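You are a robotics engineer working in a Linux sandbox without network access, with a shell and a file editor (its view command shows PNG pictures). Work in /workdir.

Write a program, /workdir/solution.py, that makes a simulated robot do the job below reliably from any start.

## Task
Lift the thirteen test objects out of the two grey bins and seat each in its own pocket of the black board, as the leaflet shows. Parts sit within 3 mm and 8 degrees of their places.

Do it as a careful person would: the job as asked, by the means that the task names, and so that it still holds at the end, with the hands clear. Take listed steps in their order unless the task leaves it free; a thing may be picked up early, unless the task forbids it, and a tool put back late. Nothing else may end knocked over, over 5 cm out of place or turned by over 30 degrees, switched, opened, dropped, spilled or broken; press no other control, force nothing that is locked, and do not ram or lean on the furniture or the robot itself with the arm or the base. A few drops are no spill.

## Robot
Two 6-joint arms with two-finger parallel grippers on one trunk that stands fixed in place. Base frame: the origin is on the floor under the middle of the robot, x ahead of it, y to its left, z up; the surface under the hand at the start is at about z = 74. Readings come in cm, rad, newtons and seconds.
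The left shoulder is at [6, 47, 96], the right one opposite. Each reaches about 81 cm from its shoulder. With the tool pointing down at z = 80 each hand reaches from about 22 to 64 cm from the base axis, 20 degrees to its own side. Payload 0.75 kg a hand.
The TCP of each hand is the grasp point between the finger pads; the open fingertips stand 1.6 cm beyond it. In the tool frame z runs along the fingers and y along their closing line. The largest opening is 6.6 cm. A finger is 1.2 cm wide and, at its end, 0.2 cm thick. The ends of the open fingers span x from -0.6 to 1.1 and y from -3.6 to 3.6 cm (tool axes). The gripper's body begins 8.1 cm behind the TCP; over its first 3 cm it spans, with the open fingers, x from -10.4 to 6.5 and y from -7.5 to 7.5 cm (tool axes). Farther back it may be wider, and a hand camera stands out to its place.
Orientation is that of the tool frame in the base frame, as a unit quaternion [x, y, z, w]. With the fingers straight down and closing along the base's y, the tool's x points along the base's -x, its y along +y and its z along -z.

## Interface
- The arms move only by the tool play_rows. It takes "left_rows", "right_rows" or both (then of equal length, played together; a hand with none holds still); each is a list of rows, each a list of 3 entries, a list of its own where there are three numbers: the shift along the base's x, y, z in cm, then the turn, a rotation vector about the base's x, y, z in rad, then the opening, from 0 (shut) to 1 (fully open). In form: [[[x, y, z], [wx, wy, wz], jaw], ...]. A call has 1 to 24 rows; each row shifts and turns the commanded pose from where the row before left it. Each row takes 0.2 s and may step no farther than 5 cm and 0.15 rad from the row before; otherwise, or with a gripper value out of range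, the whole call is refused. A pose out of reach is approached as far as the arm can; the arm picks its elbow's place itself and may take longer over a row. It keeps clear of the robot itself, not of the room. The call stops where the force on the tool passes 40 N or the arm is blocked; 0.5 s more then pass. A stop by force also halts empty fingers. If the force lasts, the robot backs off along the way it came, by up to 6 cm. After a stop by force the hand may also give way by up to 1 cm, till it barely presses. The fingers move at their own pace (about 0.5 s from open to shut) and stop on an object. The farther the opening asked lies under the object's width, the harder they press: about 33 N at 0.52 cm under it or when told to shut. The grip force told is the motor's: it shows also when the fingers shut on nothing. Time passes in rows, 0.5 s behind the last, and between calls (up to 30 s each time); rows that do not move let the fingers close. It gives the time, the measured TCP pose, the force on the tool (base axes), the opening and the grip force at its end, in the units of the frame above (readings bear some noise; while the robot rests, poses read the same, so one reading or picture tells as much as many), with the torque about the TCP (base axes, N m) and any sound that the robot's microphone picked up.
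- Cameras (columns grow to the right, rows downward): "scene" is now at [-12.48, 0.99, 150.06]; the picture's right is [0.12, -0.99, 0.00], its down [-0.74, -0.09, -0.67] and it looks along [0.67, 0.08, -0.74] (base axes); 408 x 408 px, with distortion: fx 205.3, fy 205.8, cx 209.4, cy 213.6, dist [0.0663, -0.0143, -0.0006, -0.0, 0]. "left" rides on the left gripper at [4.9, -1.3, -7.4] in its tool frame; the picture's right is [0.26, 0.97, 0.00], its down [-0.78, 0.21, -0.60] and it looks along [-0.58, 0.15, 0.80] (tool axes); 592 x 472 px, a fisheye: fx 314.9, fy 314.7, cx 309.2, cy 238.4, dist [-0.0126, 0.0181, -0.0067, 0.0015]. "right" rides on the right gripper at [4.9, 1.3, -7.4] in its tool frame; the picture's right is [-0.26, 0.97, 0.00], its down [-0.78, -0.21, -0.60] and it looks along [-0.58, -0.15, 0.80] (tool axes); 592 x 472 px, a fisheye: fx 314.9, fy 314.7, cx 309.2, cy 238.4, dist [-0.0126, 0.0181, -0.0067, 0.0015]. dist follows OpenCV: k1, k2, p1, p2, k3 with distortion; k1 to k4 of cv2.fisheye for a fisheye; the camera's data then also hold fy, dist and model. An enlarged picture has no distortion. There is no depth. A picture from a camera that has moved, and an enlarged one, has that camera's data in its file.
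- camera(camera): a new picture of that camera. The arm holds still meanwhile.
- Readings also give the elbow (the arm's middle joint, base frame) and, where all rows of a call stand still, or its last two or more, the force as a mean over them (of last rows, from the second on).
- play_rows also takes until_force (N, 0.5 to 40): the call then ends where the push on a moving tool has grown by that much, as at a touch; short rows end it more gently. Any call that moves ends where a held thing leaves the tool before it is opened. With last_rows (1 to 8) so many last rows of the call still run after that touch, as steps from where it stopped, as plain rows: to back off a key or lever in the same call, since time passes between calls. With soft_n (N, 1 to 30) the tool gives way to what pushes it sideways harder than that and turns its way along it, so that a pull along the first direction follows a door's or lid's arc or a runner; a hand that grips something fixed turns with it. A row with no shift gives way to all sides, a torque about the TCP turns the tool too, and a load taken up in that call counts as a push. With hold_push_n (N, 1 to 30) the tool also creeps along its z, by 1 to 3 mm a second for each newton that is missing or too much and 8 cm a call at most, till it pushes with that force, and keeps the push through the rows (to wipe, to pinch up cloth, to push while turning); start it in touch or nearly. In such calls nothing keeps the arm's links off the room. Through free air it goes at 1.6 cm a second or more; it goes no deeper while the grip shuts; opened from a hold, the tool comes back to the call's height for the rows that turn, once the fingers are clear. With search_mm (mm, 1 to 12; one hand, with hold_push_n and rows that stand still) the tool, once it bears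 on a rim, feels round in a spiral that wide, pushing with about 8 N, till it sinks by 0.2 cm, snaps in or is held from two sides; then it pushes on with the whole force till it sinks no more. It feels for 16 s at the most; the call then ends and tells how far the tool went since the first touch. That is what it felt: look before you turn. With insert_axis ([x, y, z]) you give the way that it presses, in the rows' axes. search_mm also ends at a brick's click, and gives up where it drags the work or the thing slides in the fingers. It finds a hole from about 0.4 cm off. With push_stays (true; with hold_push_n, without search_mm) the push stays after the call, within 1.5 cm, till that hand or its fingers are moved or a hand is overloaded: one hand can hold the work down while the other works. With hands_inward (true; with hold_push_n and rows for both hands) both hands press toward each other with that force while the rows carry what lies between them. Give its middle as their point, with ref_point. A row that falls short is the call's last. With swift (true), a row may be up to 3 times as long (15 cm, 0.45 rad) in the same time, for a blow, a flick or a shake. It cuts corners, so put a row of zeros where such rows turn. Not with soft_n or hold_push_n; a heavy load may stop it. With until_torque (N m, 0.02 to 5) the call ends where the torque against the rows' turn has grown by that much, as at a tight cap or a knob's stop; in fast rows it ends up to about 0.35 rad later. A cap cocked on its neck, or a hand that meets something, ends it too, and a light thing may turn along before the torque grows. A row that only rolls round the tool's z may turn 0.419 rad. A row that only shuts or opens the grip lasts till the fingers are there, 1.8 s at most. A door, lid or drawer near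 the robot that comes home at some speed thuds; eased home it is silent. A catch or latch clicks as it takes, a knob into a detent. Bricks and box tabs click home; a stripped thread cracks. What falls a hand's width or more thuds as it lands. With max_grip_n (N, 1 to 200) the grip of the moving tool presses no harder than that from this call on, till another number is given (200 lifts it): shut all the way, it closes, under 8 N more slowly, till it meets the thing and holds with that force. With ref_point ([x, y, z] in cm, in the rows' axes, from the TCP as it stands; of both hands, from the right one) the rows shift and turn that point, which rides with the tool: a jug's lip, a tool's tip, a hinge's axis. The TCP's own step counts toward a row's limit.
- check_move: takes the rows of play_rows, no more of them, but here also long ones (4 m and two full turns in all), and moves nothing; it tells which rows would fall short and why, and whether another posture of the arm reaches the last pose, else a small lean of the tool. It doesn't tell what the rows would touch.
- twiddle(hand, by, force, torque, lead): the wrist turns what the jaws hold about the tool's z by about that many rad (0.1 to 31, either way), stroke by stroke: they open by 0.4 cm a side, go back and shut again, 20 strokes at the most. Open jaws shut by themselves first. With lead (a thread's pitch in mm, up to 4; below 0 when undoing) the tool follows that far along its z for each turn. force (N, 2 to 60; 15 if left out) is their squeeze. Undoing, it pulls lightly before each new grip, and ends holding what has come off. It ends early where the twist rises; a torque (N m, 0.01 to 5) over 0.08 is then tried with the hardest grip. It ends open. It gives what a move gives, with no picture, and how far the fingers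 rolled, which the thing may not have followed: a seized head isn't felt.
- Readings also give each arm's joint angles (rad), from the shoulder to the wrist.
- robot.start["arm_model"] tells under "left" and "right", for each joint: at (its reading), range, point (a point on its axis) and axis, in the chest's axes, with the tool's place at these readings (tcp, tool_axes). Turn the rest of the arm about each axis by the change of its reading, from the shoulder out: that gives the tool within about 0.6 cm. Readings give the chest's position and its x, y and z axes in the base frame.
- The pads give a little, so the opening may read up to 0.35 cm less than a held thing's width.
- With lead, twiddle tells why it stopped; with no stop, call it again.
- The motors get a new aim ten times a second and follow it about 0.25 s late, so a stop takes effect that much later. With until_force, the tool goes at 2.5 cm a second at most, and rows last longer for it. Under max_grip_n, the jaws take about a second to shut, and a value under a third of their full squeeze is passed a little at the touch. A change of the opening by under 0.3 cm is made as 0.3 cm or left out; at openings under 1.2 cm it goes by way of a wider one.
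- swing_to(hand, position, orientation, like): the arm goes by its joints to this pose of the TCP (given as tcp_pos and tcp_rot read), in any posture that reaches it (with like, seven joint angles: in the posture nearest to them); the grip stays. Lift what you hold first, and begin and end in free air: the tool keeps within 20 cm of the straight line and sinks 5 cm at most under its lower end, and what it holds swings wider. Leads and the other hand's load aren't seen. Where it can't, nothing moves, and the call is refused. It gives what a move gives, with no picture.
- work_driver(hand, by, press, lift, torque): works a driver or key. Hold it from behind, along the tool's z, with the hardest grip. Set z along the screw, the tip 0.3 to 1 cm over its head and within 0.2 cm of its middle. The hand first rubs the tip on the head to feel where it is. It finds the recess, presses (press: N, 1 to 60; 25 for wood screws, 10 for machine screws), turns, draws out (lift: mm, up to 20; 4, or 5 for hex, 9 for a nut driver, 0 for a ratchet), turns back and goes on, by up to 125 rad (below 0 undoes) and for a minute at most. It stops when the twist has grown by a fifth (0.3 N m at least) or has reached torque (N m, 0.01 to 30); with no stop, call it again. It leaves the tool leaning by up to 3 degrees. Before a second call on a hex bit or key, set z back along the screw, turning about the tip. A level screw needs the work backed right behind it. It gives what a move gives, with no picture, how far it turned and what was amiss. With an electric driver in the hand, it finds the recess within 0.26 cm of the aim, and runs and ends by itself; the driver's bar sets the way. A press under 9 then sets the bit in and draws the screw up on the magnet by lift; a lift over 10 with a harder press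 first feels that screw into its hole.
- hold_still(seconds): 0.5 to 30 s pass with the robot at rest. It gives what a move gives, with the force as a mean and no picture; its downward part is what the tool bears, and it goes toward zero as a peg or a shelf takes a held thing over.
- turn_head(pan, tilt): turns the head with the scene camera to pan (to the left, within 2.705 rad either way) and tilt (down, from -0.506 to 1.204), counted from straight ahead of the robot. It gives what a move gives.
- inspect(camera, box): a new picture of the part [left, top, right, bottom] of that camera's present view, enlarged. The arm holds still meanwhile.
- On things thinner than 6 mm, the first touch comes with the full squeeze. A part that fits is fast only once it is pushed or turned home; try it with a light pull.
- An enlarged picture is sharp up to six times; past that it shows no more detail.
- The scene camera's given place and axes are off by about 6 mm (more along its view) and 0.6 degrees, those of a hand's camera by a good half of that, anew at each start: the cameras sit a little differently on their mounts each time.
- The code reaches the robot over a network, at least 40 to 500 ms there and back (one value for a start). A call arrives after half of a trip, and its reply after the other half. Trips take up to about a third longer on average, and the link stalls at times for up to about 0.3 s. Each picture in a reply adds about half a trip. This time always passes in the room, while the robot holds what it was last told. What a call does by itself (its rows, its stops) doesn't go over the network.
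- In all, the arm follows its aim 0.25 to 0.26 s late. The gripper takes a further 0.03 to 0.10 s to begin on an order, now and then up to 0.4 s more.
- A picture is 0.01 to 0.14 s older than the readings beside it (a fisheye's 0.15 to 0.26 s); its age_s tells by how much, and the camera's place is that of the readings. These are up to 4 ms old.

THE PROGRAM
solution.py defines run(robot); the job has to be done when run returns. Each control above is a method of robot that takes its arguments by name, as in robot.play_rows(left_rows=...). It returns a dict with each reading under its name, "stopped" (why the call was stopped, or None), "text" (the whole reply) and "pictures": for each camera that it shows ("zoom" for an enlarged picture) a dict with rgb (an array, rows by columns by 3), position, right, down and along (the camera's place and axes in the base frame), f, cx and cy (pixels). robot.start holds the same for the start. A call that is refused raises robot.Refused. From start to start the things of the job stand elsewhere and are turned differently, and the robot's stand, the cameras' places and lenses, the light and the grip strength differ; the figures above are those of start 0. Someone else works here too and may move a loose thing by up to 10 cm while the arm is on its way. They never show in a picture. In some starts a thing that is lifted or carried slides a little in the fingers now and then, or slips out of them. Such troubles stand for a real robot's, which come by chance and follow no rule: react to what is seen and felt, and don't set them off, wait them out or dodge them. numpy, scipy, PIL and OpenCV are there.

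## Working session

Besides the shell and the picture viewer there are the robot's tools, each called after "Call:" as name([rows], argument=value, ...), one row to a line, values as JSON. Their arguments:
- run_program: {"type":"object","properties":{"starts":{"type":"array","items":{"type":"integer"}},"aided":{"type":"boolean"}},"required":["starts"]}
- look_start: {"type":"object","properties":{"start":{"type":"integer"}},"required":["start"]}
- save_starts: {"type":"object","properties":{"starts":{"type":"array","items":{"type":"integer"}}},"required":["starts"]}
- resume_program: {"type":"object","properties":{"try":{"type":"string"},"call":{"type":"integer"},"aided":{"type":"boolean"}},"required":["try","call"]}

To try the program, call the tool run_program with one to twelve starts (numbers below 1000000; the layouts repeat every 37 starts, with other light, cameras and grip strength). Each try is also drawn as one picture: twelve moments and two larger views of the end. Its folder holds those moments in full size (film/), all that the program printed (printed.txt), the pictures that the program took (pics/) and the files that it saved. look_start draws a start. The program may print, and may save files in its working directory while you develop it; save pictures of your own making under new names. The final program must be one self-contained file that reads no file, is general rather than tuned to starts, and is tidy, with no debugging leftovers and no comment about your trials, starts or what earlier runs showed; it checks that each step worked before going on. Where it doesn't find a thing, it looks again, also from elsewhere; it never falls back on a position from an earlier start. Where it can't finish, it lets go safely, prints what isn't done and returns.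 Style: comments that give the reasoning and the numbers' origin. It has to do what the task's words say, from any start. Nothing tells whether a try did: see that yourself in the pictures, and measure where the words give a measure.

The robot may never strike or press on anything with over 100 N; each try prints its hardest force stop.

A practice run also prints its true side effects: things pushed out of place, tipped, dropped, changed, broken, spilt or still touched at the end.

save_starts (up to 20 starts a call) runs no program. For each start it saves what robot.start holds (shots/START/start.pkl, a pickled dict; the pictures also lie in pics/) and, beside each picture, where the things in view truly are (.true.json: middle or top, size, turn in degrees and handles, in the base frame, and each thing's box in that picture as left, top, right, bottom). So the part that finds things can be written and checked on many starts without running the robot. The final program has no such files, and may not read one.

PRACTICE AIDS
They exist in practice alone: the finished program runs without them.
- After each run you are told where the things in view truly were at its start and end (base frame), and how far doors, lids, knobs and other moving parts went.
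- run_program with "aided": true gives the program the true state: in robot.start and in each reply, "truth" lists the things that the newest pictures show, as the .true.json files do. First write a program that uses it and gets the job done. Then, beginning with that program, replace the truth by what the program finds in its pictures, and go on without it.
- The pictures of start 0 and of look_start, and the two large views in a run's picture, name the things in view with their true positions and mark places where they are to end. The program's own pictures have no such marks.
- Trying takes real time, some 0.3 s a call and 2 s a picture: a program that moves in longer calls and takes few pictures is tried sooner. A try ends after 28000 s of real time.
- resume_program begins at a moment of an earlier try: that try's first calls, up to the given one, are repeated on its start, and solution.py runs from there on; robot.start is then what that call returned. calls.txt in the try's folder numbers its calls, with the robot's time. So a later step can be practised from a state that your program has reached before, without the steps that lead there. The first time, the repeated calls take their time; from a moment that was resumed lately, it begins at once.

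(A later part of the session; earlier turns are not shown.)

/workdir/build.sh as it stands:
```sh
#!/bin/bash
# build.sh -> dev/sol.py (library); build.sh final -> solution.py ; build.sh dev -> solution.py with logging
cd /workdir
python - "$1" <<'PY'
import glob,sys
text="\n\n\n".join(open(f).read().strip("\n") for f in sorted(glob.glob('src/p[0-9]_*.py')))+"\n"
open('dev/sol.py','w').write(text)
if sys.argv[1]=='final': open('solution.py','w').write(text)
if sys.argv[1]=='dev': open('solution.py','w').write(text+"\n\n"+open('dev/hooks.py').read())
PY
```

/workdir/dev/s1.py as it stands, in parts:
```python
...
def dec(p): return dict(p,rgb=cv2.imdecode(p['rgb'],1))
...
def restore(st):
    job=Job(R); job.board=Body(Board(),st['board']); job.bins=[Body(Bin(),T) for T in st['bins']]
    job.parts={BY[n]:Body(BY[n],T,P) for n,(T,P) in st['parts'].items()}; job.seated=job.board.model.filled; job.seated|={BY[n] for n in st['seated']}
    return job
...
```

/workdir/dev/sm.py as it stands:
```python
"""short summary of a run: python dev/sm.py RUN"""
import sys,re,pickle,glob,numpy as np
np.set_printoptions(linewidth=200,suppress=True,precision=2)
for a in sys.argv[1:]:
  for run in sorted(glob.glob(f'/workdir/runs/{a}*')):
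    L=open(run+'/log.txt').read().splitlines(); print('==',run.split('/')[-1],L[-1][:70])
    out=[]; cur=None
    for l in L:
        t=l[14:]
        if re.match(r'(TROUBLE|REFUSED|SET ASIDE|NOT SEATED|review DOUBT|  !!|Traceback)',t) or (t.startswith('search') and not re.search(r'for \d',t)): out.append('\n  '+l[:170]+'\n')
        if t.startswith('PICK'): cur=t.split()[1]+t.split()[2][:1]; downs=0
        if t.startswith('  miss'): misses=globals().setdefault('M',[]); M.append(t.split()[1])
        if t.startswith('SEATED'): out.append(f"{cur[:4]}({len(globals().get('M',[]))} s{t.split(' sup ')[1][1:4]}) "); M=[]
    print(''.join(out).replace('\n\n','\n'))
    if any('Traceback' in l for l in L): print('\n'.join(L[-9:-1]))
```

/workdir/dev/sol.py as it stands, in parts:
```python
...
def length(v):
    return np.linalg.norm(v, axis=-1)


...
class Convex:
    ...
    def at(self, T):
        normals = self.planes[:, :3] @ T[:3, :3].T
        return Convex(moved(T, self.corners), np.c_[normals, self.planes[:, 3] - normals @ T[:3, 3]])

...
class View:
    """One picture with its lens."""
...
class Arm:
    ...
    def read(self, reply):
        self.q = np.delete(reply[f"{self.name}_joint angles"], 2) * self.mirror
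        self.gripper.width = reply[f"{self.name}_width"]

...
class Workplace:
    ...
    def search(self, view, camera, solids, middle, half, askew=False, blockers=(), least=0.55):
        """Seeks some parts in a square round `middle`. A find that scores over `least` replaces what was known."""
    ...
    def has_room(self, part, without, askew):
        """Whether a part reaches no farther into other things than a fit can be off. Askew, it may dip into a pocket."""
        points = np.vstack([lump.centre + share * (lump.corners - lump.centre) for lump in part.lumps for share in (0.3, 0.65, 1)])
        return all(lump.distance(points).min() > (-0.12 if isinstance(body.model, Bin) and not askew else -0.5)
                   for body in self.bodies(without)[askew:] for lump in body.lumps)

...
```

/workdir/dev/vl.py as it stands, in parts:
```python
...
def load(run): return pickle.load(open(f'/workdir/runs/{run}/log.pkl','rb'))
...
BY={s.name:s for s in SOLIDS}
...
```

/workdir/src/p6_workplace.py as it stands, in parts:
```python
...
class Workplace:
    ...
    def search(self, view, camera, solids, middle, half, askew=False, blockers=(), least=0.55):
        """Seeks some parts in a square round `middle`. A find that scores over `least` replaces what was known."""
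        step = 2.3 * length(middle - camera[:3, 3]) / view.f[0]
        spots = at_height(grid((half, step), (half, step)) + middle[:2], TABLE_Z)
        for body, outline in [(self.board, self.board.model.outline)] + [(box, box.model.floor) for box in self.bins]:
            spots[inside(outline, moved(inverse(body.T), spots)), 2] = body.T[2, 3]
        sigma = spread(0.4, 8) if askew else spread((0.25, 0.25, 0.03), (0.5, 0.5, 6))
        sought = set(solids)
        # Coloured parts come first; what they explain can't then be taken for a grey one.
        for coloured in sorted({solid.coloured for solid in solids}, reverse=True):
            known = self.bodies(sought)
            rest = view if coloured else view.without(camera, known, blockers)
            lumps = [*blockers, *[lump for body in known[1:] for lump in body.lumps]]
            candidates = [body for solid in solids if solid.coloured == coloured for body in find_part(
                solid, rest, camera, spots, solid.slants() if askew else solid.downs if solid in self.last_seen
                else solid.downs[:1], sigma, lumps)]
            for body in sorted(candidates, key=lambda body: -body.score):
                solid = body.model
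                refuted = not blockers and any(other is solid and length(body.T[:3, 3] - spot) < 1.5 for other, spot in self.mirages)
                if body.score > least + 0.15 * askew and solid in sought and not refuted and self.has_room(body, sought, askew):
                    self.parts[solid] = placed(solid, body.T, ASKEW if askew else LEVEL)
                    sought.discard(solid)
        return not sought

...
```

View /workdir/dev/a.png

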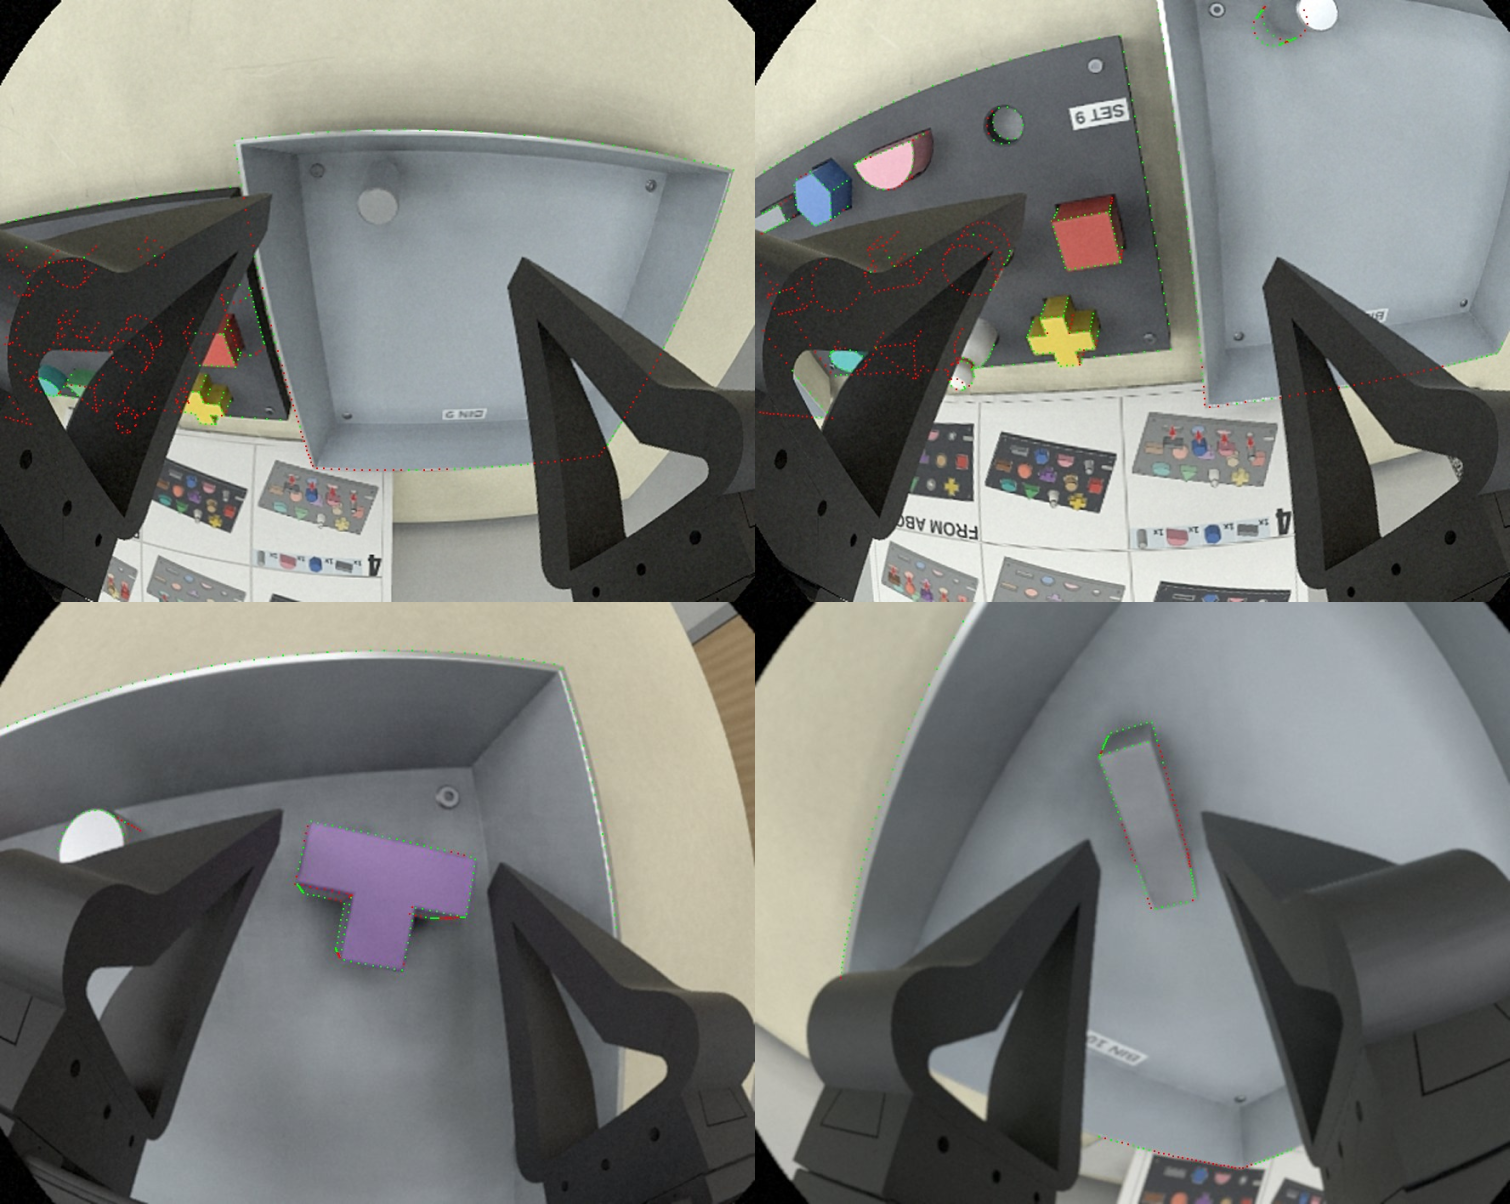

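```bash
cd /workdir/dev && cat > s6.py <<'E'
"""candidates of logged searches: s6.py run:n ..."""
from s1 import *
for a in sys.argv[1:]:
    run,n=a.split(':'); import glob; run=glob.glob(f'/workdir/runs/*{run}')[-1]
    D=pickle.load(open(run+'/data.pkl','rb')); i=[k for k,d in enumerate(D) if d['kind']=='search' and d['n']==int(n)][0]; d=D[i]
    job=restore(d['state']); v=View(dec(d['pic'])); v.white=d['white']; bl=[]
    if v.fisheye is not None:
        l=[e for e in D[:i] if e['kind']=='look'][-1]; arm=job.arms[l['arm']=='right']; arm.gripper.width=l['width']; bl=[x.at(l['after']) for x in arm.gripper.lumps]
    solids=[BY[s] for s in d['solids']]
    for s in solids: job.last_seen[s]=d['args'][0]
    orig=sol.find_part; got={}
    def fp(s,*a):
        r=orig(s,*a); got[s]=r; return r
    sol.find_part=fp; job.search(v,d['camera'],solids,*d['args'],blockers=bl); sol.find_part=orig
    print(a,d['args'])
    for s,r in got.items():
        for b in sorted(r,key=lambda b:-b.score)[:5]: print('  ',s.name,b.T[:3,3].round(1),'z',round(b.T[2,2],1),'score %.2f sup %.2f shown %.2f'%(b.score,b.support,b.shown),job.has_room(b,{s},False))
        print('  ->',s in job.parts and job.parts[s].T[:3,3].round(1))
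E
python s6.py start40:178 start40:182
```

```text
start40:178 (array([43.665, 36.847, 75.8  ]), 12)
   steel cylinder [52.3 27.3 76.8] z -0.0 score 0.64 sup 0.72 shown 0.60 True
   steel cylinder [43.4 36.9 76.8] z 1.0 score 0.62 sup 0.62 shown 1.00 True
   steel cylinder [52.4 28.7 75. ] z -0.0 score 0.62 sup 0.91 shown 0.39 True
   steel cylinder [54.3 27.3 76.8] z 0.0 score 0.61 sup 0.61 shown 0.81 True
   steel cylinder [42.4 35.9 75.4] z -0.0 score 0.52 sup 0.53 shown 0.78 True
  -> [52.3 27.3 76.8]
start40:182 (array([52.268, 27.309, 75.8  ]), 12)
   steel cylinder [43.1 36.9 76.8] z 1.0 score 0.53 sup 0.63 shown 0.55 True
   steel cylinder [45.7 26.9 76.8] z 0.0 score 0.47 sup 0.47 shown 0.88 True
   steel cylinder [49.4 26.1 76.8] z 0.0 score 0.46 sup 0.46 shown 0.97 True
   steel cylinder [45.7 27.  76.8] z -0.0 score 0.39 sup 0.39 shown 0.72 True
   steel cylinder [48.1 27.1 78.2] z 1.0 score 0.38 sup 0.38 shown 0.70 True
  -> False
```

```bash
cd /workdir && python - <<'E'
p='src/p6_workplace.py'; s=open(p).read()
old='''            for body in sorted(candidates, key=lambda body: -body.score):
'''
new='''            for body in sorted(candidates, key=rank):
'''
assert old in s; s=s.replace(old,new)
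old='''        sought = set(solids)
        # Coloured'''
new='''        sought = set(solids)

        def rank(body):
            """Of two finds that score alike, the one nearer to where the part was is the likelier."""
            return 0.01 * length(body.T[:3, 3] - self.last_seen.get(body.model, body.T[:3, 3])) - body.score

        # Coloured'''
assert old in s; s=s.replace(old,new)
open(p,'w').write(s)
E
./build.sh dev && cd dev && python s6.py start40:178 | tail -1
```

```text
  -> [43.4 36.9 76.8]
```

Call:
run_program(starts=[42,44,45,46,48], aided=false)

```text
start 42: the program ran to its end; ended at 991 s after 461 calls; force stops 0; side effects: none; picture: runs/018_start42/film.png
truly, at the start (base frame, cm): cross block middle [51.3, -23.9, 76.0], turned -94.0 degrees; small skittle middle [53.6, 36.3, 77.6], turned -148.0 degrees; triangle block middle [47.2, -34.5, 76.0], turned -53.0 degrees; oval block middle [47.6, 37.2, 75.9], turned 84.0 degrees; test cube middle [60.3, -24.8, 76.0], turned -86.0 degrees; wooden spool middle [44.5, -27.6, 76.6], turned -147.0 degrees; t-shaped block middle [47.2, 30.1, 76.0], turned -42.0 degrees; wooden ball middle [62.5, 37.9, 76.5], turned -154.0 degrees; test bar middle [61.4, -31.2, 75.9], turned 115.0 degrees; steel cylinder middle [65.1, 30.2, 76.8], turned 3.0 degrees; half-round block middle [52.2, 42.5, 76.0], turned -4.0 degrees; hexagon block middle [62.5, 45.0, 76.1], turned -35.0 degrees; rubber slab middle [55.6, -36.0, 75.8], turned 78.0 degrees
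truly, at the end (base frame, cm): cross block middle [62.0, 15.6, 76.2], turned 0.0 degrees; small skittle middle [62.1, 8.5, 77.8], turned -117.0 degrees; triangle block middle [62.7, 1.5, 76.2], turned -90.0 degrees; oval block middle [61.9, -5.5, 76.1], turned 89.0 degrees; test cube middle [55.1, 19.0, 76.2], turned 90.0 degrees; wooden spool middle [55.0, 12.0, 76.8], turned 3.0 degrees; t-shaped block middle [54.2, 5.1, 76.2], turned -90.0 degrees; wooden ball middle [54.9, -2.1, 76.7], turned -161.0 degrees; test bar middle [55.1, -9.0, 76.1], turned -90.0 degrees; steel cylinder middle [48.0, 15.5, 77.0], turned -7.0 degrees; half-round block middle [48.1, 8.6, 76.2], turned -90.0 degrees; hexagon block middle [48.0, 1.5, 76.3], turned -88.0 degrees; rubber slab middle [48.0, -5.5, 76.0], turned 90.0 degrees
All thirteen parts are seated.

start 44: the program ran to its end; ended at 1184 s after 501 calls; force stops 0; side effects: none; picture: runs/018_start44/film.png
truly, at the start (base frame, cm): cross block middle [62.2, -26.3, 76.0], turned 159.0 degrees; small skittle middle [52.0, 34.3, 77.6], turned 105.0 degrees; triangle block middle [46.5, -18.3, 76.0], turned -86.0 degrees; oval block middle [48.8, 45.6, 75.9], turned 127.0 degrees; test cube middle [56.8, -14.7, 76.0], turned 84.0 degrees; wooden spool middle [52.8, -22.1, 76.6], turned -29.0 degrees; t-shaped block middle [62.2, 36.1, 76.0], turned -48.0 degrees; wooden ball middle [56.4, 47.2, 76.5], turned -120.0 degrees; test bar middle [45.4, -26.1, 75.9], turned -136.0 degrees; steel cylinder middle [43.7, 33.3, 76.8], turned 129.0 degrees; half-round block middle [63.3, 43.6, 76.0], turned -55.0 degrees; hexagon block middle [64.2, 50.5, 76.1], turned -56.0 degrees; rubber slab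 middle [53.9, -31.1, 75.8], turned 38.0 degrees
truly, at the end (base frame, cm): cross block middle [61.9, 20.6, 76.2], turned 0.0 degrees; small skittle middle [62.0, 13.5, 77.8], turned 146.0 degrees; triangle block middle [62.6, 6.5, 76.2], turned -90.0 degrees; oval block middle [62.0, -0.5, 76.1], turned 91.0 degrees; test cube middle [55.0, 24.0, 76.2], turned 180.0 degrees; wooden spool middle [55.0, 17.0, 76.8], turned 67.0 degrees; t-shaped block middle [54.2, 10.1, 76.2], turned -90.0 degrees; wooden ball middle [55.0, 3.1, 76.7], turned 163.0 degrees; test bar middle [55.0, -4.0, 76.1], turned 89.0 degrees; steel cylinder middle [48.0, 20.5, 77.0], turned 120.0 degrees; half-round block middle [48.1, 13.5, 76.2], turned -90.0 degrees; hexagon block middle [48.0, 6.4, 76.3], turned -90.0 degrees; rubber slab middle [47.9, -0.6, 76.0], turned 91.0 degrees
All thirteen parts are seated.

start 45: the program ran to its end; ended at 953 s after 467 calls; force stops 0; side effects: none; picture: runs/018_start45/film.png
truly, at the start (base frame, cm): cross block middle [57.4, -21.0, 76.0], turned 6.0 degrees; small skittle middle [58.1, 45.8, 77.6], turned -56.0 degrees; triangle block middle [48.5, -28.2, 76.0], turned -126.0 degrees; oval block middle [45.3, 47.2, 75.9], turned 71.0 degrees; test cube middle [55.8, -28.1, 76.0], turned -155.0 degrees; wooden spool middle [59.0, -35.1, 76.6], turned -32.0 degrees; t-shaped block middle [62.7, 34.0, 76.0], turned 19.0 degrees; wooden ball middle [55.0, 34.6, 76.5], turned -82.0 degrees; test bar middle [49.3, -20.1, 75.9], turned 153.0 degrees; steel cylinder middle [51.6, 46.5, 76.8], turned -115.0 degrees; half-round block middle [62.7, 40.2, 76.0], turned -7.0 degrees; hexagon block middle [51.0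, 41.3, 76.1], turned -90.0 degrees; rubber slab middle [62.2, -28.0, 75.8], turned 109.0 degrees
truly, at the end (base frame, cm): cross block middle [62.1, 15.6, 76.2], turned 90.0 degrees; small skittle middle [62.0, 8.5, 77.8], turned 3.0 degrees; triangle block middle [62.6, 1.6, 76.2], turned -90.0 degrees; oval block middle [62.1, -5.5, 76.1], turned -89.0 degrees; test cube middle [55.0, 19.0, 76.2], turned 0.0 degrees; wooden spool middle [54.9, 12.0, 76.8], turned -1.0 degrees; t-shaped block middle [54.2, 5.0, 76.2], turned -90.0 degrees; wooden ball middle [54.9, -2.0, 76.7], turned -113.0 degrees; test bar middle [54.9, -9.1, 76.1], turned 90.0 degrees; steel cylinder middle [48.0, 15.5, 77.0], turned -85.0 degrees; half-round block middle [48.1, 8.6, 76.2], turned -90.0 degrees; hexagon block middle [47.9, 1.5, 76.3], turned -30.0 degrees; rubber slab middle [48.0, -5.6, 76.0], turned 90.0 degrees
All thirteen parts are seated.

start 46: the program ran to its end; ended at 1033 s after 468 calls; force stops 0; side effects: none; picture: runs/018_start46/film.png
truly, at the start (base frame, cm): cross block middle [64.3, -30.3, 76.0], turned -78.0 degrees; small skittle middle [54.6, 45.3, 77.6], turned 10.0 degrees; triangle block middle [48.5, -29.8, 76.0], turned 17.0 degrees; oval block middle [47.6, 38.1, 75.9], turned -30.0 degrees; test cube middle [55.8, -25.0, 76.0], turned 90.0 degrees; wooden spool middle [51.5, -36.3, 76.6], turned 19.0 degrees; t-shaped block middle [61.3, 30.6, 76.0], turned -75.0 degrees; wooden ball middle [55.8, 37.6, 76.5], turned -105.0 degrees; test bar middle [48.8, -21.4, 75.9], turned -79.0 degrees; steel cylinder middle [51.7, 30.5, 76.8], turned -22.0 degrees; half-round block middle [62.6, 46.2, 76.0], turned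 -108.0 degrees; hexagon block middle [46.2, 30.6, 76.1], turned -142.0 degrees; rubber slab middle [57.1, -31.1, 75.8], turned 8.0 degrees
truly, at the end (base frame, cm): cross block middle [62.0, 15.5, 76.2], turned 0.0 degrees; small skittle middle [62.0, 8.6, 77.8], turned 22.0 degrees; triangle block middle [61.7, 0.9, 76.2], turned 150.0 degrees; oval block middle [62.0, -5.4, 76.1], turned -89.0 degrees; test cube middle [55.0, 19.1, 76.2], turned 180.0 degrees; wooden spool middle [55.1, 12.0, 76.8], turned 0.0 degrees; t-shaped block middle [54.2, 5.1, 76.2], turned -90.0 degrees; wooden ball middle [54.9, -2.1, 76.7], turned -115.0 degrees; test bar middle [55.0, -9.0, 76.1], turned -90.0 degrees; steel cylinder middle [48.0, 15.5, 77.0], turned 38.0 degrees; half-round block middle [48.2, 8.6, 76.2], turned -89.0 degrees; hexagon block middle [48.0, 1.5, 76.3], turned 150.0 degrees; rubber slab middle [47.9, -5.5, 76.0], turned 90.0 degrees
All thirteen parts are seated.

start 48: the program ran to its end; ended at 1382 s after 527 calls; force stops 1, the hardest at 40 N; side effects: none; picture: runs/018_start48/film.png
truly, at the start (base frame, cm): cross block middle [65.0, -34.9, 76.0], turned 99.0 degrees; small skittle middle [62.7, 27.2, 77.6], turned 131.0 degrees; triangle block middle [63.7, -48.3, 76.0], turned -2.0 degrees; oval block middle [49.3, 38.1, 75.9], turned -166.0 degrees; test cube middle [59.1, -31.4, 76.0], turned -70.0 degrees; wooden spool middle [60.8, -42.5, 76.6], turned -159.0 degrees; t-shaped block middle [48.4, 30.7, 76.0], turned 6.0 degrees; wooden ball middle [44.2, 23.4, 76.5], turned 28.0 degrees; test bar middle [51.1, -42.3, 75.9], turned -158.0 degrees; steel cylinder middle [56.0, 21.2, 76.8], turned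 70.0 degrees; half-round block middle [55.6, 27.2, 76.0], turned 8.0 degrees; hexagon block middle [59.3, 38.1, 76.1], turned -167.0 degrees; rubber slab middle [53.0, -33.1, 75.8], turned 131.0 degrees
truly, at the end (base frame, cm): cross block middle [62.0, 5.5, 76.2], turned -180.0 degrees; small skittle middle [62.0, -1.4, 77.8], turned -178.0 degrees; triangle block middle [61.7, -8.0, 76.2], turned 30.0 degrees; oval block middle [61.9, -15.5, 76.1], turned 90.0 degrees; test cube middle [55.0, 9.1, 76.2], turned 90.0 degrees; wooden spool middle [55.0, 2.0, 76.8], turned -89.0 degrees; t-shaped block middle [54.2, -4.9, 76.2], turned -90.0 degrees; wooden ball middle [54.9, -12.1, 76.7], turned -47.0 degrees; test bar middle [55.0, -19.1, 76.1], turned -90.0 degrees; steel cylinder middle [47.9, 5.5, 77.0], turned 51.0 degrees; half-round block middle [48.2, -1.5, 76.2], turned -89.0 degrees; hexagon block middle [48.0, -8.6, 76.3], turned 90.0 degrees; rubber slab middle [48.0, -15.5, 76.0], turned -90.0 degrees
All thirteen parts are seated.
```

```bash
cd /workdir && python dev/sm.py 018
```

```text
== 018_start42 [ 461  990.4] END real 939s in calls 817s

  [   8    5.9] search 3 0.4s for small skittle ()  [('small sk', [53.5, 36.7, 77.6], 1.0)] 13
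oval(3 s.95) tria(3 s.95) smal(4 s.00) cros(2 s.97) test(5 s.99) wood(2 s.92) t-sh(2 s.91) wood(3 s.00) test(3 s.99) rubb(2 s.99) hexa(2 s.91) half(2 s.82) stee(2 s.00) 
== 018_start44 [ 501 1183.5] END real 1055s in calls 917s
oval(2 s.95) 
  [  89  228.2] search 30 1.0s for triangle block ()  [] 13
  [  89  228.2] TROUBLE the triangle block isn't where it was
  [  95  250.0] search 32 0.4s for triangle block () False [('triangle', [33.8, -22.9, 75.6], 1.0)] 13
tria(4 s.98) smal(4 s.00) cros(2 s.98) test(3 s.00) wood(4 s.99) t-sh(2 s.96) wood(3 s.00) test(2 s.99) 
  [ 394  941.6] search 138 17.9s for rubber slab ()  [] 13
rubb(3 s.96) hexa(5 s.95) half(3 s.85) stee(2 s.00) 
== 018_start45 [ 467  952.9] END real 902s in calls 790s

  [   8    5.2] search 3 1.2s for steel cylinder ()  [('steel cy', [51.4, 47.3, 76.8], 1.0)] 13
oval(2 s.96) tria(2 s.93) smal(6 s.00) cros(2 s.97) test(3 s.99) wood(2 s.91) t-sh(2 s.86) wood(3 s.00) test(2 s.00) rubb(3 s.99) hexa(4 s.93) half(2 s.77) stee(3 s.00) 
== 018_start46 [ 468 1033.1] END real 988s in calls 853s
oval(2 s.98) tria(3 s.93) smal(4 s.00) 
  [ 168  382.7] search 57 3.6s for cross block ()  [('cross bl', [31.4, 1.4, 75.6], 1.0)] 13
  [ 168  382.7] TROUBLE the grip planned for the cross block no longer suits
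cros(2 s.96) test(2 s.96) wood(2 s.92) t-sh(2 s.80) wood(2 s.00) test(2 s.00) rubb(6 s.96) hexa(3 s.93) half(3 s.81) 
  [ 445  979.9] search 159 8.5s for steel cylinder ()  [] 13
stee(2 s.00) 
== 018_start48 [ 527 1380.8] END real 1299s in calls 1101s
oval(4 s.99) 
  [  80  227.5] TROUBLE the fingers didn't close on the triangle block as expected
tria(3 s.97) 
  [ 151  408.4]   !! play_rows stopped in row 6 (left hand): the force on the tool passed its limit at 40 N (the readings are from after the stop); the commanded pose is no
  [ 151  408.4] TROUBLE the left arm was stopped: stopped in row 6 (left hand): the force on the tool passed its limit at 40 N (the readings are from after the stop); the c
smal(13 s.89) cros(2 s.97) test(2 s.98) wood(5 s.00) t-sh(3 s.95) wood(2 s.00) 
  [ 386 1003.7] search 140 18.9s for rubber slab ()  [] 13
test(3 s.99) 
  [ 430 1136.0] search 155 17.9s for rubber slab ()  [] 13
rubb(2 s.95) hexa(2 s.96) half(2 s.89) stee(4 s.00) 
```

```bash
cd /workdir; sed -n '/PICK tri/,/SEATED tri/p' runs/018_start44/log.txt | grep -v "  move" | cut -c1-170 | head -22; echo; sed -n '/PICK tri/,/SEATED tri/p' runs/018_start48/log.txt | cut -c1-170 | head -14; echo;  sed -n '/PICK small/,/SEATED small/p' runs/018_start48/log.txt | grep -v "^.\{14\}  look.*[0-9]\]  |" | cut -c1-200 | sed -n 1,64p
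```

```text
[  65  163.7] PICK triangle block cost 5.7 w 3.9 right at [ 46.11 -16.7   77.7 ] lean 0 q [0.61 0.73 1.44 0.08 0.97 0.01] spare 11.0
[  67  171.9]   look 22 r jump [-0.09 -0.1  -0.06 -0.14  0.08  0.01]  | bin43 spo100 tri97 bar96 cub90 rub87 ova91 | 0.4s
[  69  176.1]   look 23 r jump [ 0.02 -0.01  0.02 -0.02 -0.09  0.06]  | bin31 tri97 bar98 cub89 rub91 ova88 | 0.4s
[  71  179.7]   look 24 r jump [-0.01 -0.03  0.05  0.04  0.02  0.  ]  | bin29 tri98 bar97 cub92 rub96 ova89 | 0.4s
[  73  184.6]   jaw r 0.00 -> 3.77 grip 29.7
[  75  187.6]   look 25 r jump [ 0.06  0.01  0.02  0.06 -0.02 -0.05] cargo sup 0.97 d [-0.02 -0.02 -0.02  0.22 -0.33 -0.01] | bin28 bar98 cub90 rub98 ova80 | 0.4s
[  75  187.6]  dest [ 36.35 -14.    75.6 ] tilt 0 cost 5.3 right at [ 36.57 -13.34  77.25] lean -0 q [0.8  0.61 1.7  0.09 0.83 0.8 ] spare 15.8
[  77  193.0]   look 26 r jump [-0.15 -0.03  0.08  0.11  0.09  0.04] cargo sup 0.98 d [ 0.   -0.   -0.   -0.01  0.07 -0.05] | bin52 spo98 cro98 cub99 | 0.3s
[  79  197.1]   look 27 r jump [-0.04 -0.04 -0.06  0.03 -0.1  -0.08] cargo sup 0.97 d [ 0.    0.   -0.   -0.    0.08 -0.03] | bin28 spo97 cro99 cub98 | 0.3s
[  81  201.3]   jaw r 4.87 -> 4.88 grip 0.1
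[  82  204.7] PICK triangle block cost 1.3 w 3.9 left at [ 35.62 -14.04  77.29] lean 35 q [-1.12  1.06  0.91  0.02  0.54 -0.18] spare 2.8
[  87  224.0]   look 28 l jump [-0.05 -0.02  0.04 -0.17 -0.08 -0.16]  | bin53 bar98 cub70 rub91 tri98 | 0.3s
[  89  228.2]   look 29 l jump [-0.04 -0.04 -0.05  0.19 -0.15  0.05]  | bin55 bar99 cub89 rub69 tri0 | 0.3s
[  89  228.2] search 30 1.0s for triangle block ()  [] 13
[  89  228.2] TROUBLE the triangle block isn't where it was
[  95  250.0]   look 31 r jump [ 0.13  0.07 -0.06 -0.08 -0.22 -0.17]  | boa81 bin72 bin70 hal86 t-s63 hex97 bar91 cub84 rub90 ova90 | 0.2s
[  95  250.0] search 32 0.4s for triangle block () False [('triangle', [33.8, -22.9, 75.6], 1.0)] 13
[  95  250.0] PICK triangle block cost 5.3 w 3.9 right at [ 34.05 -22.24  77.29] lean 0 q [0.69 0.43 2.05 0.09 0.65 0.66] spare 23.9
[  97  256.7]   look 33 r jump [-0.11  0.04 -0.02  0.07  0.1   0.04]  | bin83 spo100 cro74 bar95 cub83 rub87 tri98 | 0.2s
[  99  260.7]   look 34 r jump [-0.03  0.02  0.02  0.12 -0.1   0.06]  | bin68 spo100 cro78 bar95 cub93 rub87 tri97 | 0.2s
[ 101  263.9]   look 35 r jump [0.   0.03 0.01 0.02 0.01 0.11]  | bin69 spo100 cro78 bar94 cub92 rub80 tri98 | 0.2s
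[ 103  268.1]   jaw r 0.00 -> 3.77 grip 29.5

[  69  184.2] PICK triangle block cost 1000.7 w 3.9 right at [ 62.97 -49.32  77.72] lean 30 q [-0.2   1.23  0.52  0.45  1.68 -2.22] spare -2.5
[  69  184.2] PICK triangle block cost 31.4 w 4.0 right at [ 63.43 -48.7   77.  ] lean -0 q [-0.05  1.02  0.88  0.04  1.2  -1.53] spare 3.0
[  69  184.2] PICK triangle block cost 31.4 w 4.0 right at [ 63.43 -48.7   77.  ] lean -0 q [-0.05  1.02  0.88  0.04  1.2  -1.53] spare 3.0
[  71  209.3]   move r by [  1.82 -33.5    2.52] err [-0.26  0.12 -0.37 -0.06  0.92 -0.08] dq [ 2  7 -1 -2 10  5] F [-3.9, 0.5, 2.2] w 6.07
[  72  209.3]   look 24 r jump [-0.1  -0.06  0.06 -0.48  0.01 -0.09]  | boa77 bin42 bin55 bal99 t-s63 hal50 spo100 tri93 cub94 bar97 cro88 ova93 | 0.4s
[  73  213.9]   move r by [ 0.47 -0.03 -3.69] err [-0.12 -0.05 -0.11 -0.12  0.46  0.08] dq [ 0  4 -4 -3  8  0] F [-5.2, 0.4, 3.2] w 6.07
[  74  213.9]   look 25 r jump [ 0.06 -0.01  0.05  0.02 -0.11 -0.1 ]  | boa74 bin56 spo100 tri97 cub94 cro90 ova96 | 0.3s
[  75  217.9]   move r by [ 0.06  0.07 -1.98] err [-0.06 -0.04 -0.02  0.04  0.27 -0.03] dq [-1  2 -4  0  6  0] F [-5.1, -0.3, 3.7] w 6.07
[  76  217.9]   look 26 r jump [-0.01 -0.02 -0.05 -0.11  0.11  0.08]  | boa69 bin50 spo100 tri97 cub94 cro88 ova92 | 0.2s
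[  77  221.4]   move r by [ 0.08  0.06 -0.93] err [-0.15 -0.01 -0.21 -0.09  0.6   0.11] dq [ 0  6 -6 -2 10  0] F [-10.4, -0.4, 3.7] w 6.07
[  78  224.4]   move r by [0.15 0.01 0.21] err [-0.08 -0.01 -0.12 -0.12  0.16 -0.09] dq [ 0  0  3 -2 -1  3] F [9.0, 0.2, -5.9] w 6.07
[  79  226.0]   jaw r 0.00 -> 0.59 grip 19.7
[  80  227.5]   jaw r 6.00 -> 6.03 grip 0.0
[  80  227.5] TROUBLE the fingers didn't close on the triangle block as expected

[ 124  339.5] PICK small skittle cost 6.6 w 2.7 left at [62.53 27.89 77.73] lean 45 q [-0.08  1.08  0.94 -0.89  1.16  1.9 ] spare 2.6
[ 126  350.9]   move r by [-37.33 -46.08  19.49] err [-0.01 -0.07  0.13 -0.38 -0.24  0.02] dq [ 1 -4 -2 -4  0  1] F [5.8, -2.7, 1.3] w 4.88
[ 128  359.3]   move l by [ 39.   -22.58 -17.59] err [-0.07  0.07 -0.02  0.05  0.04  0.08] dq [ 1 -4  7  0 -2  2] F [-19.3, 1.4, 2.5] w 4.25
[ 130  363.3]   move l by [ 0.23 -2.93 -0.59] err [-0.01  0.04 -0.08 -0.25  0.13 -0.13] dq [ 2  4 -4 -4  5  3] F [-18.6, 2.3, 3.2] w 4.25
[ 132  367.9]   move l by [ 0.08 -0.01 -4.57] err [-0.05 -0.17 -0.05 -0.13 -0.23 -0.54] dq [-2  3 -4 -2  3  8] F [-16.9, 0.8, 5.0] w 4.25
[ 134  371.8]   move l by [-0.03  0.08 -0.96] err [ 0.1  -0.02  0.17  0.   -0.65 -0.17] dq [ 0 -4  2 -2 -4 10] F [3.2, 0.7, 3.3] w 4.25
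[ 135  373.1]   jaw l 0.00 -> 2.55 grip 20.3
[ 136  376.5]   move l by [-0.01 -0.02  1.52] err [ 0.04 -0.02  0.05 -0.12 -0.17  0.09] dq [ 0 -2  2 -4 -3  3] F [17.8, -1.9, -8.4] w 2.55
[ 137  376.5]   look 46 l jump [-0.03  0.01 -0.04 -0.23  0.17  0.12] cargo sup 0.96 d [ 0.04  0.01 -0.04 -0.01 -0.14  0.03] | bal89 hal88 ste99 spo54 ova94 tri64 | 0.3s
[ 137  376.5]  dest [61.77 -1.21 78.13] tilt 0 cost 8.0 left at [61.46 -0.95 78.1 ] lean 45 q [-0.72  1.23  0.64  0.02  0.46 -0.01] spare 0.0
[ 139  385.1]   move l by [ -1.28 -29.03   1.43] err [ 0.09 -0.05  0.05 -0.04 -0.43  0.13] dq [ -1   2  -3  12  -5 -10] F [-1.2, 1.7, 2.4] w 2.55
[ 140  385.1]   look 47 l jump [-0.05  0.01 -0.13 -0.03 -0.22  0.19] cargo sup 0.92 d [ 0.02  0.   -0.    0.04  0.1  -0.11] | boa83 ova93 tri79 | 0.4s
[ 141  388.6]   move l by [-0.03  0.03 -0.41] err [ 0.02  0.05  0.05 -0.17 -0.13 -0.19] dq [ 2 -5 11 -9 -9 11] F [-21.5, 17.9, 3.9] w 2.55
[ 142  388.6]   look 48 l jump [-0.01 -0.03 -0.03 -0.   -0.04 -0.03] cargo sup 1.00 d [ 0.    0.   -0.    0.02  0.14 -0.05] | boa85 ova93 tri79 | 0.4s
[ 143  392.3]   move l by [ 0.   -0.02 -0.73] err [-0.01 -0.1   0.22 -0.18 -0.13 -0.19] dq [ 0 -3  0 -6 -1  7] F [-0.9, 1.8, 3.5] w 2.55
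[ 144  392.3]   look 49 l jump [ 0.08  0.05  0.15 -0.02 -0.12  0.03] cargo sup 1.00 d [ 0.   -0.   -0.    0.01  0.12 -0.02] | boa87 ova97 tri81 | 0.4s
[ 144  392.3]   miss 0.10 up 1.55 [ 0.07 -0.05  1.54 -0.15 -0.13  0.  ]
[ 145  396.3]   move l by [-0.05  0.06 -1.54] err [ 0.25 -0.28  1.56 -0.92 -1.04 -0.12] dq [  0 -22   3  -3  -6   4] F [-13.8, 13.5, 10.1] w 2.55
[ 146  396.3]   look 50 l jump [-0.05 -0.01 -0.1   0.01  0.06 -0.01] cargo sup 0.96 d [ 0.    0.   -0.    0.01  0.07 -0.02] | boa83 ova94 tri73 | 0.2s
[ 146  396.3]   miss 0.43 up 1.48 [ 0.21 -0.3   1.45 -0.9  -0.9   0.  ]
[ 147  400.6]   move l by [-0.22  0.27  0.41] err [-0.1   0.05  0.09  0.11  0.14  0.  ] dq [ 0 -7 10  0  0 -1] F [21.3, -19.6, -8.1] w 2.55
[ 148  400.6]   look 51 l jump [-0.01 -0.02  0.03 -0.04 -0.03 -0.01] cargo sup 0.94 d [-0.    0.    0.    0.    0.05 -0.01] | boa84 ova93 tri81 | 0.2s
[ 149  405.2]   move l by [ 0.11 -0.02 -0.82] err [-0.09  0.02 -0.04  0.01  0.24  0.12] dq [-1 -3  6  0  0 -4] F [-13.5, 12.1, 5.9] w 2.55
[ 150  405.2]   look 52 l jump [ 0.05 -0.03  0.1  -0.01 -0.13 -0.02] cargo sup 0.88 d [-0.    0.    0.   -0.    0.09  0.  ] | boa84 ova98 tri78 | 0.2s
[ 150  405.2]   miss 0.05 up 1.24 [-0.04  0.    1.23  0.06  0.16 -0.  ]
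[ 151  408.4]   !! play_rows stopped in row 6 (left hand): the force on the tool passed its limit at 40 N (the readings are from after the stop); the commanded pose is now the measured one {}
[ 151  408.4] TROUBLE the left arm was stopped: stopped in row 6 (left hand): the force on the tool passed its limit at 40 N (the readings are from after the stop); the commanded pose is now the measu
[ 151  408.4]   move l by [ 0.06  0.02 -1.23] err [ 0.31 -0.24  1.62 -0.57 -1.01  0.05] dq [ -1 -18  -8   9   7  -6] F [5.3, -3.4, -0.5] w 2.55
[ 152  411.3]  dest [61.77 -1.21 78.13] tilt 0 cost 7.4 left at [61.47 -0.97 78.1 ] lean 45 q [-0.71  1.22  0.64  0.01  0.45 -0.  ] spare 0.1
[ 153  415.4]   move l by [-0.05 -0.04  3.87] err [ 0.2  -0.15  1.26 -0.73 -0.45  0.13] dq [  1 -11 -13  -4  10  -1] F [0.4, -0.3, -7.5] w 2.55
[ 155  420.6]   move l by [-0.28  0.2  -3.57] err [-0.14 -0.16  0.07 -0.41  0.05 -0.19] dq [ -1  -4   8 -12  -8   8] F [21.5, -19.0, -9.4] w 2.55
[ 156  420.6]   look 53 l jump [ 0.04  0.11 -0.08  0.06  0.01  0.2 ] cargo sup 0.93 d [-0.    0.    0.01  0.01 -0.02 -0.03] | boa83 ova91 tri79 | 0.3s
[ 157  424.7]   move l by [ 0.1   0.06 -0.48] err [-0.04  0.13 -0.16  0.19  0.41  0.05] dq [ 2  0  2 -4  6  3] F [-18.6, 15.6, 4.7] w 2.55
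[ 158  424.7]   look 54 l jump [-0.03 -0.08  0.02 -0.14  0.05 -0.06] cargo sup 1.00 d [ 0.   -0.    0.   -0.01  0.11  0.02] | boa83 ova95 tri80 | 0.3s
[ 159  428.1]   move l by [ 0.07 -0.05 -0.56] err [ 0.05  0.06 -0.05  0.21  0.23  0.08] dq [  1   4 -10   1  11  -1] F [-19.8, 17.6, 5.0] w 2.55
[ 160  428.1]   look 55 l jump [-0.05 -0.05  0.02  0.02 -0.03 -0.09] cargo sup 0.91 d [-0.   -0.    0.   -0.    0.09  0.01] | boa81 ova99 tri78 | 0.2s
[ 160  428.1]   miss 0.04 up 1.15 [ 0.01  0.02  1.14  0.3   0.25 -0.  ]
[ 161  432.0]   move l by [ 0.02  0.   -1.14] err [ 0.12 -0.27  1.04 -0.6  -0.7   0.01] dq [ -2 -13   0   4  -2  -5] F [-2.8, 3.0, 8.4] w 2.55
[ 162  432.0]   look 56 l jump [ 0.01  0.08 -0.11  0.14 -0.04  0.06] cargo sup 0.93 d [ 0.   -0.    0.   -0.    0.08  0.01] | boa77 ova99 tri76 | 0.5s
[ 162  432.0]   miss 0.28 up 0.94 [ 0.14 -0.19  0.92 -0.4  -0.69  0.  ]
[ 163  436.9]   move l by [-0.15  0.17  0.94] err [-0.07 -0.   -0.07  0.19 -0.03  0.01] dq [-2 -1  4  7 -1 -5] F [20.9, -17.5, -8.5] w 2.55
[ 164  436.9]   look 57 l jump [ 0.01 -0.01  0.04 -0.1   0.04 -0.02] cargo sup 0.97 d [-0.    0.    0.01  0.    0.02 -0.01] | boa83 ova94 tri80 | 0.2s
[ 165  441.5]   move l by [ 0.07  0.02 -0.68] err [-0.01 -0.02 -0.   -0.17 -0.02 -0.2 ] dq [  1  -1   3 -10  -4  11] F [-16.4, 13.5, 5.5] w 2.55
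[ 166  441.5]   look 58 l jump [-0.   -0.03 -0.05 -0.01 -0.01  0.04] cargo sup 0.95 d [-0.   -0.   -0.    0.    0.05 -0.  ] | boa81 ova99 tri76 | 0.2s
[ 166  441.5]   miss 0.06 up 1.13 [-0.02 -0.05  1.12 -0.15  0.02  0.  ]
[ 167  445.1]   move l by [ 0.03  0.06 -1.13] err [ 0.05 -0.05  0.51 -0.15 -0.29  0.28] dq [ -2  -9   4  14   0 -16] F [-23.4, 19.9, 9.8] w 2.55
[ 168  445.1]   look 59 l jump [ 0.   -0.03  0.08 -0.01 -0.05 -0.05] cargo sup 0.85 d [ 0.    0.    0.   -0.    0.06  0.01] | boa83 ova98 | 0.4s
[ 168  445.1]   miss 0.11 up 0.60 [ 0.06 -0.07  0.59 -0.11 -0.32  0.  ]
[ 169  449.6]   move l by [-0.07  0.06  1.29] err [-0.01  0.03 -0.06  0.07  0.27  0.09] dq [ 0  2 -4 -1  6 -1] F [26.1, -21.7, -8.5] w 2.55
[ 170  449.6]   look 60 l jump [-0.01  0.03 -0.08  0.08  0.01 -0.03] cargo sup 0.99 d [-0.   -0.   -0.    0.    0.07 -0.  ] | boa84 ova94 tri81 | 0.2s
[ 171  454.2]   move l by [ 0.04 -0.06 -0.56] err [-0.14  0.29 -0.35  0.54  0.57  0.36] dq [  1  -5  15  11   4 -13] F [-18.0, 15.9, 7.1] w 2.55
[ 172  454.2]   look 61 l jump [ 0.05 -0.03  0.04 -0.07 -0.06  0.05] cargo sup 0.89 d [-0.    0.    0.    0.    0.06 -0.01] | boa82 ova97 | 0.2s
[ 172  454.2]   miss 0.33 up 0.89 [-0.08  0.28  0.88  0.5   0.53 -0.  ]
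[ 173  457.6]   move l by [ 0.1  -0.26  0.25] err [ 0.1  -0.01  0.02 -0.14 -0.31 -0.  ] dq [ 1  2 -1  2 -6  0] F [-16.8, 14.3, 3.6] w 2.55
[ 174  457.6]   look 62 l jump [-0.03 -0.    0.    0.01  0.04 -0.02] cargo sup 0.95 d [-0.   -0.    0.   -0.    0.1   0.01] | boa82 ova99 tri77 | 0.3s
[ 174  457.6]   miss 0.09 up 1.15 [ 0.07 -0.02  1.15 -0.07 -0.2   0.  ]
[ 175  461.2]   move l by [-0.06  0.03 -1.15] err [ 0.1  -0.08  0.61 -0.12 -0.15  0.4 ] dq [ -2  -6  -7  16  10 -20] F [-9.0, 9.2, 8.0] w 2.55
[ 176  461.2]   look 63 l jump [-0.04 -0.03 -0.03 -0.05  0.01  0.03] cargo sup 0.83 d [ 0.    0.    0.   -0.01  0.13  0.02] | boa83 ova99 | 1.2s
[ 176  461.2]   miss 0.13 up 0.58 [ 0.08 -0.09  0.58 -0.05 -0.09  0.  ]
[ 176  461.2]  dest [61.77 -1.21 78.13] tilt 0 cost 5.7 left at [61.46 -0.95 78.1 ] lean 46 q [-0.71  1.21  0.67  0.01  0.42 -0.  ] spare 0.2
[ 177  466.6]   move l by [-0.02 -0.02  1.79] err [-0.08  0.05  0.09  0.04  0.08 -0.12] dq [ 0 -7 11 -4 -2  5] F [15.2, -13.2, -8.3] w 2.55
[ 178  470.2]   move l by [ 0.02  0.05 -0.09] err [ 0.01 -0.08  0.19 -0.17 -0.05  0.32] dq [ -2  -1  -3  10   2 -16] F [9.6, -8.9, -7.6] w 2.55
[ 179  470.2]   look 64 l jump [ 0.1   0.09  0.02  0.11 -0.05  0.11] cargo sup 0.90 d [-0.01  0.    0.01  0.01 -0.02 -0.04] | boa82 spo90 cub54 cro63 ova89 tri84 | 0.3s
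[ 180  474.4]   move l by [-0.12 -0.   -0.72] err [-0.14  0.21 -0.8   0.15  0.56  0.18] dq [ 1  5 12 -4 -8 -1] F [-6.5, 5.7, 2.1] w 2.55
```

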